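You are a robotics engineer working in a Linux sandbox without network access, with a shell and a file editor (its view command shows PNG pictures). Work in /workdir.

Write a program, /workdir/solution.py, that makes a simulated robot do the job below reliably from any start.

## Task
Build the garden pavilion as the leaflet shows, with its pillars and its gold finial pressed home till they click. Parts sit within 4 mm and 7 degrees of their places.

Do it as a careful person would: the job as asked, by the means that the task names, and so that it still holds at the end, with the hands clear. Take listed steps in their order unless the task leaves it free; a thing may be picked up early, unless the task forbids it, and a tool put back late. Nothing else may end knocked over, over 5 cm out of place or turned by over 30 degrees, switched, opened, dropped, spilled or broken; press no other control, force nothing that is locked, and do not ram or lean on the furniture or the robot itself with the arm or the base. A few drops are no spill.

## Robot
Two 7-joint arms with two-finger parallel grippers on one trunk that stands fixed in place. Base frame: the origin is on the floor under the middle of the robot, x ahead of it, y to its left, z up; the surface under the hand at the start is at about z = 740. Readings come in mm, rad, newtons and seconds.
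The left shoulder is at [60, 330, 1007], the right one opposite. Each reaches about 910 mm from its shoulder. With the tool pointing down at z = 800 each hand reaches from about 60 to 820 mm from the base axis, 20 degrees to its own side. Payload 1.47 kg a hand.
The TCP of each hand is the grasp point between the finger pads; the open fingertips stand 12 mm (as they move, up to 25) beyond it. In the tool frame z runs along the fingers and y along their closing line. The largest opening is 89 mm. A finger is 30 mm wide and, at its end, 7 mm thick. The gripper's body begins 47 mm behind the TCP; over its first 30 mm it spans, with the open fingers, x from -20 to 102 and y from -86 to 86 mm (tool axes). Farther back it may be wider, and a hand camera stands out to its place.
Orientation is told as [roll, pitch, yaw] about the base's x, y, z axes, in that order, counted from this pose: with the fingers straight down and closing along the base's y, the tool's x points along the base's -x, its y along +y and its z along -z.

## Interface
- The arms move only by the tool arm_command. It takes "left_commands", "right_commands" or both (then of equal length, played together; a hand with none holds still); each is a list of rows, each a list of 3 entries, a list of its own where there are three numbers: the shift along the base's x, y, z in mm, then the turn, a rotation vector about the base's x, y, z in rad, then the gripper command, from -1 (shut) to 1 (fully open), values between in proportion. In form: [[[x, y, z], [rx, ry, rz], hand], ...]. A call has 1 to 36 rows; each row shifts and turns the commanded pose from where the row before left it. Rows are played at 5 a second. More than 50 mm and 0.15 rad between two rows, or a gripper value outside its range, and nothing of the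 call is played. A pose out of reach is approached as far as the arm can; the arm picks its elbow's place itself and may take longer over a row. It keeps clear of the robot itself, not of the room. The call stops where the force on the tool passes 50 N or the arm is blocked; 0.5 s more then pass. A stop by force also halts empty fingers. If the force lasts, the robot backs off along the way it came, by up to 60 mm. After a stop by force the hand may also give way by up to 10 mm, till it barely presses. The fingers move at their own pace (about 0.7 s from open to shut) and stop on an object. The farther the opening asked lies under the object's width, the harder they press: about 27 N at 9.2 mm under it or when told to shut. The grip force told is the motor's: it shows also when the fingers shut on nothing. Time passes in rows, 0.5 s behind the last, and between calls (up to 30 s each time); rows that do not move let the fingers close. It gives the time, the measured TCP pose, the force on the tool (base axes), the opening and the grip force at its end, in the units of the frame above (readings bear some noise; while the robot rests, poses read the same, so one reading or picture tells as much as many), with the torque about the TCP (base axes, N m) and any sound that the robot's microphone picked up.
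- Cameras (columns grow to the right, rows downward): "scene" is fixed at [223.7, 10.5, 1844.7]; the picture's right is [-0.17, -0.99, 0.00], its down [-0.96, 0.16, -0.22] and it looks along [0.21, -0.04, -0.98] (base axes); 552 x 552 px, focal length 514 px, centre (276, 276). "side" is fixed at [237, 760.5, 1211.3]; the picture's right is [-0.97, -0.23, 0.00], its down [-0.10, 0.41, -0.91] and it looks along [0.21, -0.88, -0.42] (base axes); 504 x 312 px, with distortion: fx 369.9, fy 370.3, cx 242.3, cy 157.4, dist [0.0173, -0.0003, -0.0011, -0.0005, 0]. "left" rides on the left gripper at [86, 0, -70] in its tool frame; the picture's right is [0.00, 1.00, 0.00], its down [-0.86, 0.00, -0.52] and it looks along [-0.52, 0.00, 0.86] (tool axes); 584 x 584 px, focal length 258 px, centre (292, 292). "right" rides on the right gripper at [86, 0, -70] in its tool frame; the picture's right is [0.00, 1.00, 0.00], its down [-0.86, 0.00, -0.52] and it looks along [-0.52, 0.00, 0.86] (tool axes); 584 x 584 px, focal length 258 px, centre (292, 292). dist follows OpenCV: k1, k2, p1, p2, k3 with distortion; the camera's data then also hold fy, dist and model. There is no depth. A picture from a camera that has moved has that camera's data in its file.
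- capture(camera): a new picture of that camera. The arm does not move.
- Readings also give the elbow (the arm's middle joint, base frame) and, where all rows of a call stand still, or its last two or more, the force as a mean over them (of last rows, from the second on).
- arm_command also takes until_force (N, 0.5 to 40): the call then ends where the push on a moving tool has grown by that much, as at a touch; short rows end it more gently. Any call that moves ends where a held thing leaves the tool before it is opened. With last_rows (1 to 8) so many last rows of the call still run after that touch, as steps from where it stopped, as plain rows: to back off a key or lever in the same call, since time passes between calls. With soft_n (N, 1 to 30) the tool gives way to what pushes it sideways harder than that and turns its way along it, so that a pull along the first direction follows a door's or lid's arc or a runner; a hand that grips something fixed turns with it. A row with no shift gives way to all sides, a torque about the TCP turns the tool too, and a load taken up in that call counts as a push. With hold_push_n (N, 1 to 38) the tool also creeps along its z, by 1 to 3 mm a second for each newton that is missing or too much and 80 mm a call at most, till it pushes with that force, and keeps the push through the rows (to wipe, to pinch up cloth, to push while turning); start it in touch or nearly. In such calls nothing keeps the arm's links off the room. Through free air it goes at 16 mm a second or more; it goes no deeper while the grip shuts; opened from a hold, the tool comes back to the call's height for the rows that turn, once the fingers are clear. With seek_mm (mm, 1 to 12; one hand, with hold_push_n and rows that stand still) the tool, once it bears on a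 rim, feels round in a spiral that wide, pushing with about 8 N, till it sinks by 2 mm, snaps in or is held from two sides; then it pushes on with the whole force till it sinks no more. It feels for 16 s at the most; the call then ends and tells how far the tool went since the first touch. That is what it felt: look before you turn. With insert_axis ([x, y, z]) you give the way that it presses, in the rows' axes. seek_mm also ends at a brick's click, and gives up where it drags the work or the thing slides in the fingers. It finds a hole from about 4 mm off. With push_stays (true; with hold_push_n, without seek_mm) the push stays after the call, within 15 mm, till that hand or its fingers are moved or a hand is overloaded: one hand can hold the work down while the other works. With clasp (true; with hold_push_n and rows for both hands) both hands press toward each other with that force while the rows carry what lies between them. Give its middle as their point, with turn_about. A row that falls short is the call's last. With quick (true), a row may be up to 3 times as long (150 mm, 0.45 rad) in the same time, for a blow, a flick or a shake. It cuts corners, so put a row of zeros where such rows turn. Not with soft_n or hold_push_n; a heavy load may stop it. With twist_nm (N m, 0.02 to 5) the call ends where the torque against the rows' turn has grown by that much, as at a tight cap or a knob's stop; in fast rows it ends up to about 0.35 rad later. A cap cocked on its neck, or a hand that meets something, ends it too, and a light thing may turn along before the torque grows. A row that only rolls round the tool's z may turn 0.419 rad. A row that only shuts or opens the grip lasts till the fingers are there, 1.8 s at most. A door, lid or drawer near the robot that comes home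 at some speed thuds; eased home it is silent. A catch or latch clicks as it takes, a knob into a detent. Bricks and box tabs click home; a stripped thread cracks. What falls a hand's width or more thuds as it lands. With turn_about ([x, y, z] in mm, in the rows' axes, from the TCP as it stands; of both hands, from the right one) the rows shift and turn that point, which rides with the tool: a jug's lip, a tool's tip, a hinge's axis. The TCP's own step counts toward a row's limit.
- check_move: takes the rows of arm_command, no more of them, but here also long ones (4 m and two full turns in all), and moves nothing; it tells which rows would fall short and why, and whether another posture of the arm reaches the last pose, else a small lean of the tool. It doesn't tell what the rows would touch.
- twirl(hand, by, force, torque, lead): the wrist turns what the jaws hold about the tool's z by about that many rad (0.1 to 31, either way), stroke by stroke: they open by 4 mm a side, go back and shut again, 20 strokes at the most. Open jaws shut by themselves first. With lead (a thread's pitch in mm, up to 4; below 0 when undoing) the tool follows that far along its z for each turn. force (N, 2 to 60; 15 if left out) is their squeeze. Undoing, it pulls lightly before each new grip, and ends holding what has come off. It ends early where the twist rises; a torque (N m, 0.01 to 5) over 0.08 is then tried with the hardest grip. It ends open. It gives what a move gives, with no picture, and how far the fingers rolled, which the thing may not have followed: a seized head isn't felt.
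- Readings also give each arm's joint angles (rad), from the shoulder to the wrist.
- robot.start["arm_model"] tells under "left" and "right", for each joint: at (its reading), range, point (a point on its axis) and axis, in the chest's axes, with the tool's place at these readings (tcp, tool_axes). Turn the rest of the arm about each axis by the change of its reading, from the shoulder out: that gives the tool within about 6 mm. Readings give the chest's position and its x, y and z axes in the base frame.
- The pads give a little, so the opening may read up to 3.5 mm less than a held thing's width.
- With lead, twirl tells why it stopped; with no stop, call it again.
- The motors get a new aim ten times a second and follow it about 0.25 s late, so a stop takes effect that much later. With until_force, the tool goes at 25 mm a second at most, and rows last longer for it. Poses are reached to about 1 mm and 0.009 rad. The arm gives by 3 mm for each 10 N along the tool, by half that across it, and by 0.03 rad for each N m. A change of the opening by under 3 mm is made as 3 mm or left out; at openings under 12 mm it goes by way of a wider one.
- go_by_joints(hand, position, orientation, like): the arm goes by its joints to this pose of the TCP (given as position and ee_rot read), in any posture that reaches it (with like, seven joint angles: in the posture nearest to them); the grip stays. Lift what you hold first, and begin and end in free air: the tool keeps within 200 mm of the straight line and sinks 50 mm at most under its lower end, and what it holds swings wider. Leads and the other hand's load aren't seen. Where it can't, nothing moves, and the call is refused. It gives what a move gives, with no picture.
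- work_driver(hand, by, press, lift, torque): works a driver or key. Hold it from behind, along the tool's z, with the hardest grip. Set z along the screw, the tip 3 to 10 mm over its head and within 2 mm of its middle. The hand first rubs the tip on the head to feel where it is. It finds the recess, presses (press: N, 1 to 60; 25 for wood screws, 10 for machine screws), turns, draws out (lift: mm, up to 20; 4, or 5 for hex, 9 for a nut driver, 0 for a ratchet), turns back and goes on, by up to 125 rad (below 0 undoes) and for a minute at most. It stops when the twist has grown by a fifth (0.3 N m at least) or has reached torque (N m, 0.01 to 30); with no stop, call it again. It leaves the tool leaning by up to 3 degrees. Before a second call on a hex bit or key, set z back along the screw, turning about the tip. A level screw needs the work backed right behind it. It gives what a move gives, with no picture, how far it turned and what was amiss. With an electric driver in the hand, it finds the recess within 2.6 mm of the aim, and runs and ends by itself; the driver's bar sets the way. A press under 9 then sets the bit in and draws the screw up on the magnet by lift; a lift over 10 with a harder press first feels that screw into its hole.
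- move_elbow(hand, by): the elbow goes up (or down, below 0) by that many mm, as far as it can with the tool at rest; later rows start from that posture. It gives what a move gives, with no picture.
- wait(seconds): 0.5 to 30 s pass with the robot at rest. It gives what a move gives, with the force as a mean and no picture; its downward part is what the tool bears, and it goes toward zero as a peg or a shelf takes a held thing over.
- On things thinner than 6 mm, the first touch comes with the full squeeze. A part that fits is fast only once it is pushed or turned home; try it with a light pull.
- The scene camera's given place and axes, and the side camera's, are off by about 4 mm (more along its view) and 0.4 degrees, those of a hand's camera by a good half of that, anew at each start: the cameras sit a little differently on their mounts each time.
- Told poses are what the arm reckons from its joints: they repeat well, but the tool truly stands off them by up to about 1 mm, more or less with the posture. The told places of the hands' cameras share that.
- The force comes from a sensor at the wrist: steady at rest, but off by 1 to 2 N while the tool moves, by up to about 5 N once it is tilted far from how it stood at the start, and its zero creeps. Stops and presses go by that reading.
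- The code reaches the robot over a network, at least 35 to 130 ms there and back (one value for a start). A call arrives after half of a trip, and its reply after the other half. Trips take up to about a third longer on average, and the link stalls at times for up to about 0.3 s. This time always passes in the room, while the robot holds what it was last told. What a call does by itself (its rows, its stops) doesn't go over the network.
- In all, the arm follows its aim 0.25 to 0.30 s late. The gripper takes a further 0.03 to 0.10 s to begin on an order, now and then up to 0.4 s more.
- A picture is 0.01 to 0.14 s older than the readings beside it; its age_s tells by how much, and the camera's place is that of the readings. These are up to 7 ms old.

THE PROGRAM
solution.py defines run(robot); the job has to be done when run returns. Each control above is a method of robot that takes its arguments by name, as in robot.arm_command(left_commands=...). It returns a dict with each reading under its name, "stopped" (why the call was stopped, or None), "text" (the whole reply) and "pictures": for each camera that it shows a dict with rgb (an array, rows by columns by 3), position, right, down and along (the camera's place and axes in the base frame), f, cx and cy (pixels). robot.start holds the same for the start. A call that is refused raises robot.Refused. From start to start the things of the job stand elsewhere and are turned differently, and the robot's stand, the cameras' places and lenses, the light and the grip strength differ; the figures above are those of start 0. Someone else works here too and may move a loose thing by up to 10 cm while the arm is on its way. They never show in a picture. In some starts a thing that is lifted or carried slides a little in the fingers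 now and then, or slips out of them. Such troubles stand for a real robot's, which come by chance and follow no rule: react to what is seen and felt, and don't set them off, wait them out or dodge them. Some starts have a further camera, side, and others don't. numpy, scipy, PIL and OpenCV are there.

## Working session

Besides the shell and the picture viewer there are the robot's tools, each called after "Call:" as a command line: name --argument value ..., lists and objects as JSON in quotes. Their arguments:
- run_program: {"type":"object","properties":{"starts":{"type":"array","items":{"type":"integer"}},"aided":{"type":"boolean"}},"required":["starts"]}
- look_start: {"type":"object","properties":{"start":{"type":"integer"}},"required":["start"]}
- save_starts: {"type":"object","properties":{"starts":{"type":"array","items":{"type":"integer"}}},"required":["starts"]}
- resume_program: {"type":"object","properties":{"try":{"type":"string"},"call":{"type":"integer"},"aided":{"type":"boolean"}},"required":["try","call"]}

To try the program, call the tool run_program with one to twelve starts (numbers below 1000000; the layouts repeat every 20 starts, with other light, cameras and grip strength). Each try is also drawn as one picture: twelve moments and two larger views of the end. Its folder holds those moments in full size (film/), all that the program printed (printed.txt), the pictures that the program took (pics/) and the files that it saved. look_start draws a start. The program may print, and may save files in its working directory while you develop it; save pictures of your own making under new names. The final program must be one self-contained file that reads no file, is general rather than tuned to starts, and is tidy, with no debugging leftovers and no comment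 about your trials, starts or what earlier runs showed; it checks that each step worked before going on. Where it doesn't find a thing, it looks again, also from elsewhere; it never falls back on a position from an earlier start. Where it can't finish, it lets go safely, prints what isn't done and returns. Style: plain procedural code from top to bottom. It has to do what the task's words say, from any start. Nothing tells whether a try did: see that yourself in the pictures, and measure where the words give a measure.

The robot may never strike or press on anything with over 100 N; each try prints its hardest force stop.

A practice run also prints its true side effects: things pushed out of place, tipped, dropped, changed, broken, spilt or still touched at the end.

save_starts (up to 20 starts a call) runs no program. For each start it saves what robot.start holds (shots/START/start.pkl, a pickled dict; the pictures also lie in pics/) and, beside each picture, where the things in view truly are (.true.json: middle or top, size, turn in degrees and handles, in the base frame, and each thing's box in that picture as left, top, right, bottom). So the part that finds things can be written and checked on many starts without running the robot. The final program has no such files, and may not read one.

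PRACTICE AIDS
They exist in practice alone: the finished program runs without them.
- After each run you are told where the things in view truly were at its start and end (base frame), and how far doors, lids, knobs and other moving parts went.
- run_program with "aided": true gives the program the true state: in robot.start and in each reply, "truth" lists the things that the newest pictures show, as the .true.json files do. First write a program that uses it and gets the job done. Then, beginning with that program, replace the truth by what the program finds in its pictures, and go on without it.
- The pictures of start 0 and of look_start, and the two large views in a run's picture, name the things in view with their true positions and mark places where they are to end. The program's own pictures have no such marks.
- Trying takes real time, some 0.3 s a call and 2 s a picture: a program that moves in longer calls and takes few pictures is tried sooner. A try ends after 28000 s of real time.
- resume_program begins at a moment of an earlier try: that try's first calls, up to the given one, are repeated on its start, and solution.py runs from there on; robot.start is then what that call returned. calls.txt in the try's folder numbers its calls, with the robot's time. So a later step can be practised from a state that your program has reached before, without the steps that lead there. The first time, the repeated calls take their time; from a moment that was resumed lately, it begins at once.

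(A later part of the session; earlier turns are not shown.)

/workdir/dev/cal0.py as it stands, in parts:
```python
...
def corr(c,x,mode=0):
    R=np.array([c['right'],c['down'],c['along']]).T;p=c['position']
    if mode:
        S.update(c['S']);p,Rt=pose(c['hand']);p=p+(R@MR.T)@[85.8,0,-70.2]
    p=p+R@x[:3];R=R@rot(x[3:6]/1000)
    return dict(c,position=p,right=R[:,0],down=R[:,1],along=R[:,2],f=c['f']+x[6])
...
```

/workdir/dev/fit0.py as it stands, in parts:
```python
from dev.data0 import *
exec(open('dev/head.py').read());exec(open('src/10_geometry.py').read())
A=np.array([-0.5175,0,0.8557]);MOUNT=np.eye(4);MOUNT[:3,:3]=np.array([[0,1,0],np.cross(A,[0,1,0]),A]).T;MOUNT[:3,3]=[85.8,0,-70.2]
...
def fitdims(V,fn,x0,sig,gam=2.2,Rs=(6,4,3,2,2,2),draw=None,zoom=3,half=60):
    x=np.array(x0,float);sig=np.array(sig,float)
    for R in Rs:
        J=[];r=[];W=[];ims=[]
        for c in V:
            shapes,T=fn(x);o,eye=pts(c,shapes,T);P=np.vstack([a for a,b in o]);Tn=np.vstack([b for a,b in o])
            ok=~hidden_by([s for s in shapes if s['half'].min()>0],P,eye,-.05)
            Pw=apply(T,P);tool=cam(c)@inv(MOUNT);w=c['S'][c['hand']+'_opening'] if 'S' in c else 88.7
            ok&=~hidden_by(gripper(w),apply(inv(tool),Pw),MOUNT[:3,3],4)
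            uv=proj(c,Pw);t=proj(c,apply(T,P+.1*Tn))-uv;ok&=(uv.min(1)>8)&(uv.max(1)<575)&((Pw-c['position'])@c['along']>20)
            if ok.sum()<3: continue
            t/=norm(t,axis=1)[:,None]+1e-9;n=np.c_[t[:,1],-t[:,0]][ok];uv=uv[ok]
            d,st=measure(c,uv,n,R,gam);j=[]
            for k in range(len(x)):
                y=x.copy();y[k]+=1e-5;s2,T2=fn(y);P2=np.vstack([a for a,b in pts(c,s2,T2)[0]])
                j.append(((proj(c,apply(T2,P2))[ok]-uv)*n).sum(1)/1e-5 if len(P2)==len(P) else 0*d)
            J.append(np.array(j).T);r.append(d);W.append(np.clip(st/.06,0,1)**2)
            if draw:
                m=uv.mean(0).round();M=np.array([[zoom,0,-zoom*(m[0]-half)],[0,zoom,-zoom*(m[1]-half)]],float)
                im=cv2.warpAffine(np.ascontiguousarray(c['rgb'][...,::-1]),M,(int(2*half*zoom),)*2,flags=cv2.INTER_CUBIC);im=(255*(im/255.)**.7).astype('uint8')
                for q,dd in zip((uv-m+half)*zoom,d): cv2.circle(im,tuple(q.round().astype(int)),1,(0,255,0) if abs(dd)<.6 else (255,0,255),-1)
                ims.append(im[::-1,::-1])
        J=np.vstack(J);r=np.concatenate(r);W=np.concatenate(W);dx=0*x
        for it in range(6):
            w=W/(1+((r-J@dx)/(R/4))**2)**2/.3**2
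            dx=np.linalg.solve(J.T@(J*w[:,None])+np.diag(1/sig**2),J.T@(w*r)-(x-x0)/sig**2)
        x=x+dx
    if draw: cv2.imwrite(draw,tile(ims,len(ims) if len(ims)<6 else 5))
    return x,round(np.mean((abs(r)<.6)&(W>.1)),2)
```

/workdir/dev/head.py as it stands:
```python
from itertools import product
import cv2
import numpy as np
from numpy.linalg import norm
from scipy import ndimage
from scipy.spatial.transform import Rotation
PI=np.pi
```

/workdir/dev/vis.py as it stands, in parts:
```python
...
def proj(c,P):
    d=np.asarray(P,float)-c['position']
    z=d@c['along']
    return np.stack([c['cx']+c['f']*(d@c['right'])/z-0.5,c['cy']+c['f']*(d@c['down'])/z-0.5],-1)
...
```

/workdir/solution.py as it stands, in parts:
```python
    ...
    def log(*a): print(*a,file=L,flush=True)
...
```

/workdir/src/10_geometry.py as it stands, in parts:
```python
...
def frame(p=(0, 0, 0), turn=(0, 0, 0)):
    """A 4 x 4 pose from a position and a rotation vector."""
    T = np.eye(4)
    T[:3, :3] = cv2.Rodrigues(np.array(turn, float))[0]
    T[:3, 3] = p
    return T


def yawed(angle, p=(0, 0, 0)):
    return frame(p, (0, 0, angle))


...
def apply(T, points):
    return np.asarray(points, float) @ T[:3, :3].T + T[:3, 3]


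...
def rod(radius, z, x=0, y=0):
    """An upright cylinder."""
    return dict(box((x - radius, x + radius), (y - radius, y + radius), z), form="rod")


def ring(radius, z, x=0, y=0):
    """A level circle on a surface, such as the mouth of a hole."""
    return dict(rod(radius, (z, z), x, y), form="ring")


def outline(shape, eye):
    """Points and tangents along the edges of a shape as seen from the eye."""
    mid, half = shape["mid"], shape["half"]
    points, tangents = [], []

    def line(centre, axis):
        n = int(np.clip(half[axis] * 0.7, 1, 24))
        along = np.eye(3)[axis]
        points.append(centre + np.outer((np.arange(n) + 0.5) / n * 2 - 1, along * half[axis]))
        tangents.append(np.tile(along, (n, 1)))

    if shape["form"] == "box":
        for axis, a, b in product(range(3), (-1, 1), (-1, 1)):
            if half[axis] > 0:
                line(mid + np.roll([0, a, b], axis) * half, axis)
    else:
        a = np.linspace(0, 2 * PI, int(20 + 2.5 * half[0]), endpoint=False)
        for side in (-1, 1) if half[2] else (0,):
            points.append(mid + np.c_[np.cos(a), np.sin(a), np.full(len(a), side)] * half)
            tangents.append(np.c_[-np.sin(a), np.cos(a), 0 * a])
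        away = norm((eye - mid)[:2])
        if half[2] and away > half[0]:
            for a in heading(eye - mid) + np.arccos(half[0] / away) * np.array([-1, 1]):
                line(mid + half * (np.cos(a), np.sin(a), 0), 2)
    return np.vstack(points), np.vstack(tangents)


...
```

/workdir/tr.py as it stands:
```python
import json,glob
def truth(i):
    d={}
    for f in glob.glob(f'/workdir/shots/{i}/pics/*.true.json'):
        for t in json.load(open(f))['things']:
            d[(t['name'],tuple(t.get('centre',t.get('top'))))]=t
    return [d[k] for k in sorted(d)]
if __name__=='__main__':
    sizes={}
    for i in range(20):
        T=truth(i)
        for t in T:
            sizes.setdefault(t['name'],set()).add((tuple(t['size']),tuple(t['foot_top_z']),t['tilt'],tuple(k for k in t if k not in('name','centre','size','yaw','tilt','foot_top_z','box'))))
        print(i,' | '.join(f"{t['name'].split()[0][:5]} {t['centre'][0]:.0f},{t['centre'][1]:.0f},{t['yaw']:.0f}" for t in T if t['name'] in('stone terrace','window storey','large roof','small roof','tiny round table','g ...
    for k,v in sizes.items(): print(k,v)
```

View /tmp/a.png

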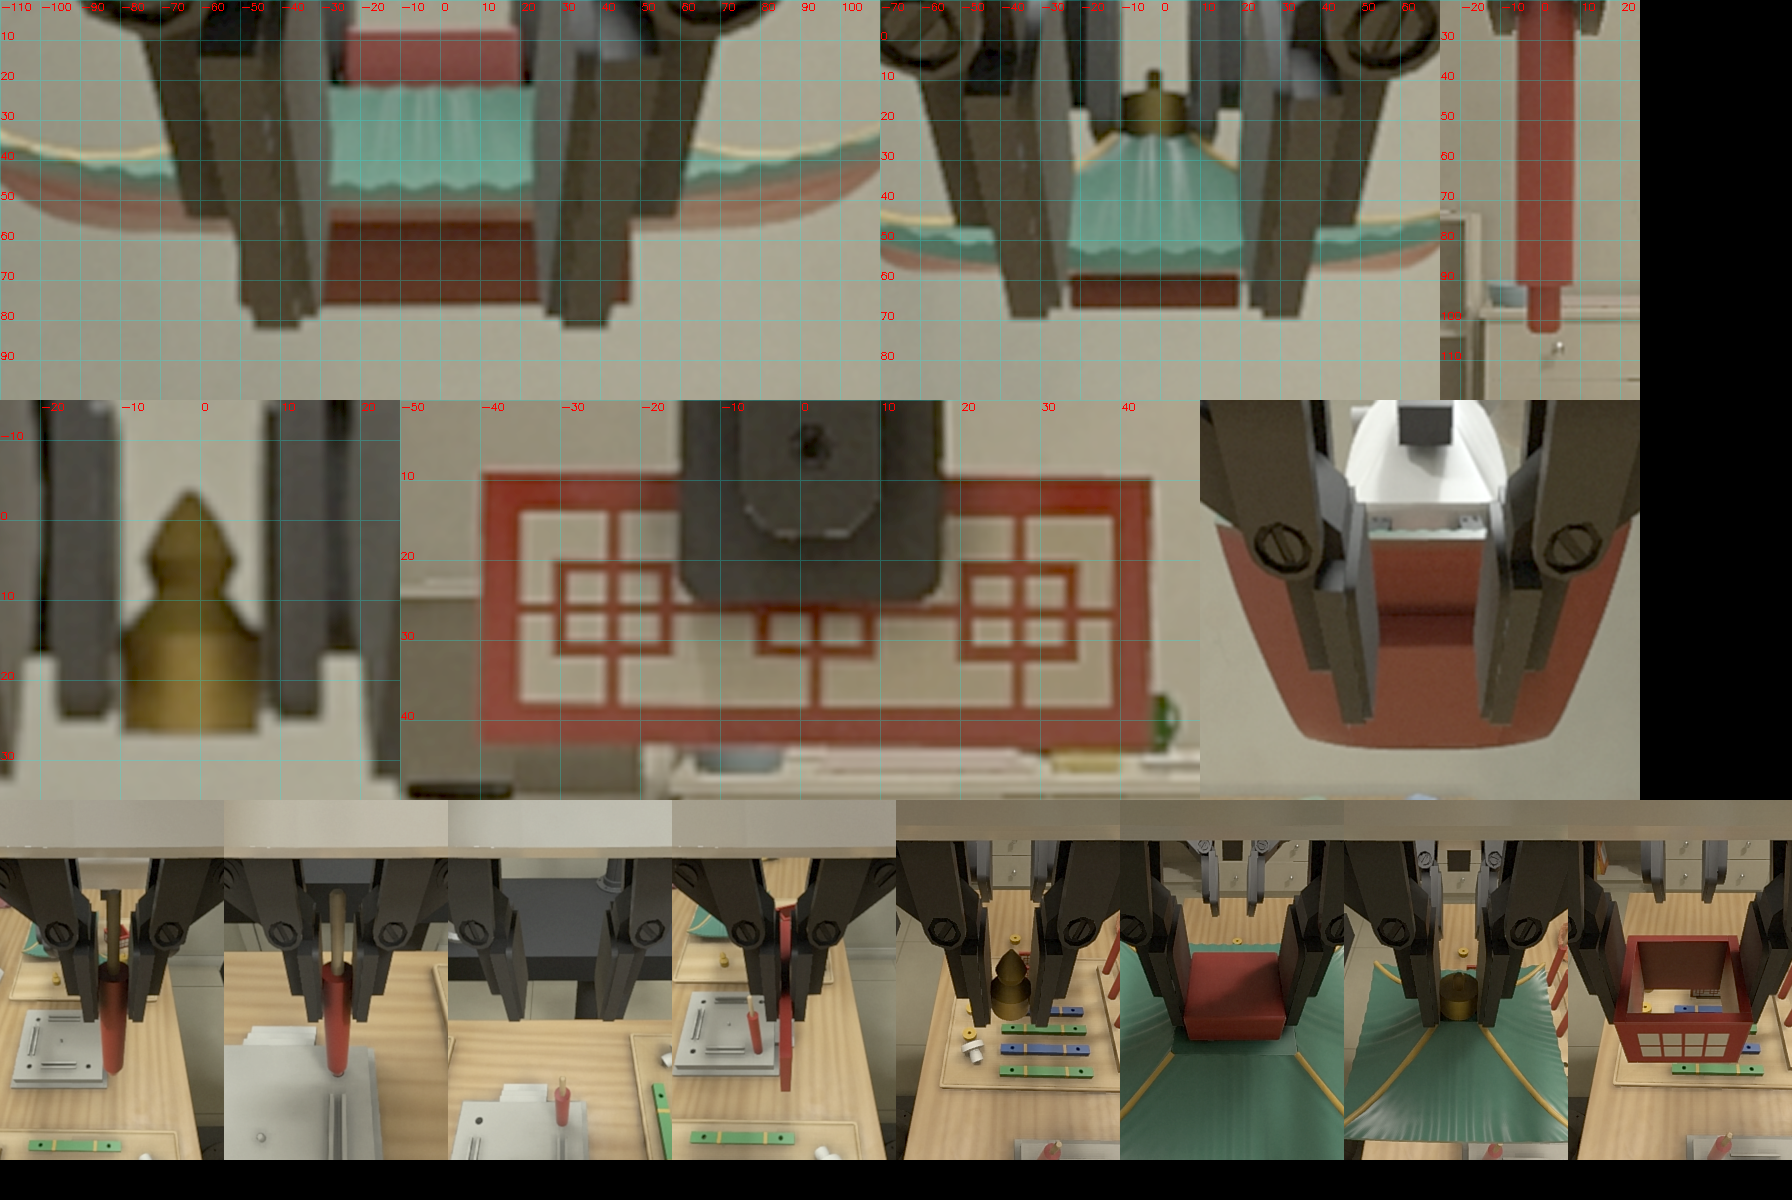

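```bash
cd /workdir; cat > dev/col.py <<'E'
from dev.data0 import *
from tr import truth
import collections
D=collections.defaultdict(list)
pl=np.full((800,1000,3),255,'uint8')
COL={'grey':(128,128,128),'wood':(0,120,255),'tray':(120,170,220),'gold':(0,190,190),'blue':(255,0,0),'green':(0,200,0),'teal':(120,120,0),'red':(0,0,220),'white':(0,0,0)}
for i in range(20):
    s=pickle.load(open(f'shots/{i}/start.pkl','rb'));T=truth(i)
    for h in('left','right'):
        c=s['pictures'][h];im=c['rgb'].astype(float)
        def at(p):
            u,v=proj(c,p).round().astype(int)
            if 5<u<578 and 5<v<335: return im[v-1:v+2,u-1:u+2].mean((0,1))
        sm=[]
        for t in T:
            p=np.array([*t['centre'][:2],t['foot_top_z'][1]]);n=t['name']
            if n=='stone terrace': sm+=[('grey',p+[a,b,-7]) for a in(-20,20) for b in(-20,20)]+[('wood',p+[a,b,-31]) for a,b in((-115,70),(-115,-70))]
            if n=='tiny round table': sm+=[('white',p),('tray',p+[25,200,-28]),('tray',p+[30,80,-28])]
            if n=='gold capital': sm+=[('gold',p+[0,6.5,0]),('gold',p-[0,6.5,0])]
            if 'beam' in n: sm+=[(n.split()[0],p)]
            if n=='large roof': sm+=[('red',p),('teal',p+[-55,0,-35]),('teal',p+[0,55,-35])]
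            if n=='small roof': sm+=[('teal',p+[-35,0,-35]),('teal',p+[0,35,-35])]
        sm=[(k,at(p)) for k,p in sm];sm=[(k,v) for k,v in sm if v is not None]
        g=[v for k,v in sm if k=='grey']
        if not g: continue
        g=np.median(g,0);D['raw grey'].append([np.log(g[0]/g[1]),np.log(g[1]/g[2]),g[1]])
        for k,v in sm:
            w=(v+4)/(g+4);a,b=np.log(w[0]/w[1]),np.log(w[1]/w[2]);D[k].append([a,b,w[1]]);cv2.circle(pl,(int(400+a*350),int(480-b*350)),3,COL[k],-1)
for x in np.arange(-1,1.6,.25):
    cv2.line(pl,(int(400+x*350),0),(int(400+x*350),800),(210,210,210));cv2.line(pl,(0,int(480-x*350)),(1000,int(480-x*350)),(210,210,210))
for k,v in D.items(): print(k,len(v),*np.percentile(v,[3,50,97],axis=0).T)
cv2.imwrite('/tmp/a.png',pl)
E
python3 -m dev.col
```

```text
raw grey 40 [-0.01  0.04  0.09] [0.1  0.13 0.17] [123.35 151.75 185.91]
blue 74 [-0.37 -0.26 -0.14] [-0.58 -0.51 -0.39] [0.52 0.62 0.75]
gold 216 [0.14 0.17 0.25] [0.3  0.52 0.89] [0.55 1.02 1.17]
green 76 [-0.58 -0.49 -0.36] [0.31 0.43 0.5 ] [0.84 0.93 1.09]
grey 160 [-0.01  0.    0.01] [-0.01  0.    0.02] [0.88 1.   1.05]
wood 70 [0.16 0.18 0.22] [0.22 0.29 0.35] [0.71 0.88 0.99]
white 36 [-0.05 -0.01  0.  ] [-0.04 -0.02 -0.01] [1.27 1.37 1.54]
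tray 57 [0.13 0.14 0.16] [0.22 0.25 0.3 ] [0.87 0.97 1.09]
red 17 [1.04 1.07 1.1 ] [0.08 0.12 0.17] [0.26 0.32 0.35]
teal 76 [-0.57 -0.43 -0.28] [0.04 0.09 0.13] [0.48 0.61 0.82]
```

View /tmp/a.png

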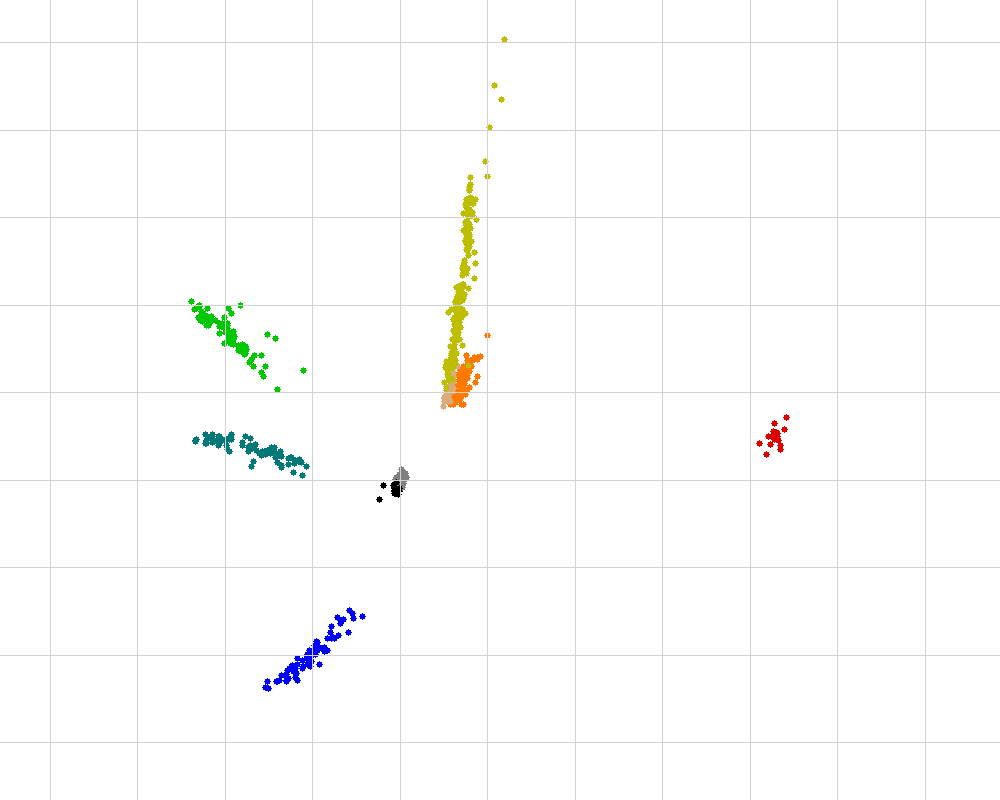

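```bash
cd /workdir; python3 - <<'E'
s=open('src/10_geometry.py').read()
s=s.replace('''def outline(shape, eye):
    """Points and tangents along the edges of a shape as seen from the eye."""
''','''def cord(radius, points):
    """A thin round rib through the points."""
    return dict(form="cord", radius=radius, points=np.asarray(points, float))


def outline(shape, eye):
    """Points and tangents along the edges of a shape as seen from the eye."""
    if shape["form"] == "cord":
        along = np.gradient(shape["points"], axis=0)
        across = np.cross(along, eye - shape["points"])
        across *= shape["radius"] / norm(across, axis=1)[:, None]
        return np.vstack([shape["points"] + across, shape["points"] - across]), np.vstack([along, along])
''')
open('src/10_geometry.py','w').write(s)
E
sed -i "s/if s\['half'\].min()>0/if 'half' in s and s['half'].min()>0/" dev/fit0.py
python3 - <<'E'
from dev.fit0 import *
P6=[corr(c,CAL[c['hand']]) for c in pickle.load(open('runs/006_start0/pics.pkl','rb'))]
gold=lambda a:(a[...,1]>1.6*a[...,2])*(a[...,0]>a[...,1])*1.
for t,xy,yaw,r0,r1 in(('lroof',(563.95,-491.65),-.0085,29,79),('sroof',(423.7,-369.22),-.0085,13,53)):
    V=tag(t)+P2[11:14]+tag('storey');rs=np.linspace(r0,r1,9);zs=np.arange(5,55,.25);best=[]
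    for r in rs:
        sc=0
        for c in V:
            for a,b in product((1,-1),(1,-1)):
                uv=proj(c,apply(yawed(yaw,[*xy,746]),np.c_[0*zs+a*r,0*zs+b*r,zs])).astype('f')[None];sc=sc+gold(cv2.remap(c['rgb'],uv[...,0],uv[...,1],1).astype('f'))[0]
        best.append(zs[ndimage.gaussian_filter1d(sc,5).argmax()])
    print(rs,np.array(best))
    u=np.linspace(0,1,16);k=np.linspace(0,1,4)
    fn=lambda x:([cord(x[3],np.c_[a*(r0+(r1-r0)*u),b*(r0+(r1-r0)*u),np.polyval(np.polyfit(k,x[4:8],3),u)]) for a,b in product((1,-1),(1,-1))],yawed(x[2]/1000,[x[0],x[1],746]))
    print(fitdims(V,fn,[*xy,-8.5,1.4,*np.polyval(np.polyfit(np.linspace(0,1,9),best,3),k)],[1,1,10,1,2,2,2,2],Rs=(2,2,2,2)))
fn=lambda x:([rod(x[2],(x[3],x[3]+.2)),ring(x[4],0),rod(x[5],(x[6],x[6]+.2))],frame([x[0],x[1],746]))
print('finial',fitdims(tag('finial')+P2[11:14],fn,[568.3,-348.5,9.4,12,8.8,5.8,21],[3]*7,Rs=(3,2,2,2)))
fn=lambda x:([rod(x[2],(11.8,12)),ring(x[5],12),ring(x[3],0.),rod(x[3]-1,(.1,11.8))][:3],frame([x[0],x[1],x[4]]))
V=tag('table')+tag('beam')+P2[14:15]
fn=lambda x:([rod(x[2],(x[3],12)),ring(x[5],12)],frame([x[0],x[1],x[4]]))
print('cap',fitdims(V,fn,[386,59.8,10.5,0,746,3.2],[3]*6,Rs=(2,2,2),draw='/tmp/a.png',half=28,zoom=5))
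E
```

```text
[29.   35.25 41.5  47.75 54.   60.25 66.5  72.75 79.  ] [47.25 43.25 39.   35.   32.   30.   29.25 30.   32.75]
(array([ 563.98, -491.59,  -14.52,    1.05,   47.59,   36.75,   30.24,   32.59]), np.float64(0.71))
[13. 18. 23. 28. 33. 38. 43. 48. 53.] [37.75 32.75 29.25 25.75 22.5  19.75 18.5  18.75 19.5 ]
(array([ 423.77, -369.15,  -15.45,    1.14,   37.83,   27.02,   20.04,   19.95]), np.float64(0.74))
finial (array([ 568.26, -348.58,    9.44,   11.7 ,    8.98,    6.42,   21.8 ]), np.float64(0.84))
cap (array([386.04,  59.84,  10.94,   2.91, 746.12,   2.97]), np.float64(0.77))
```

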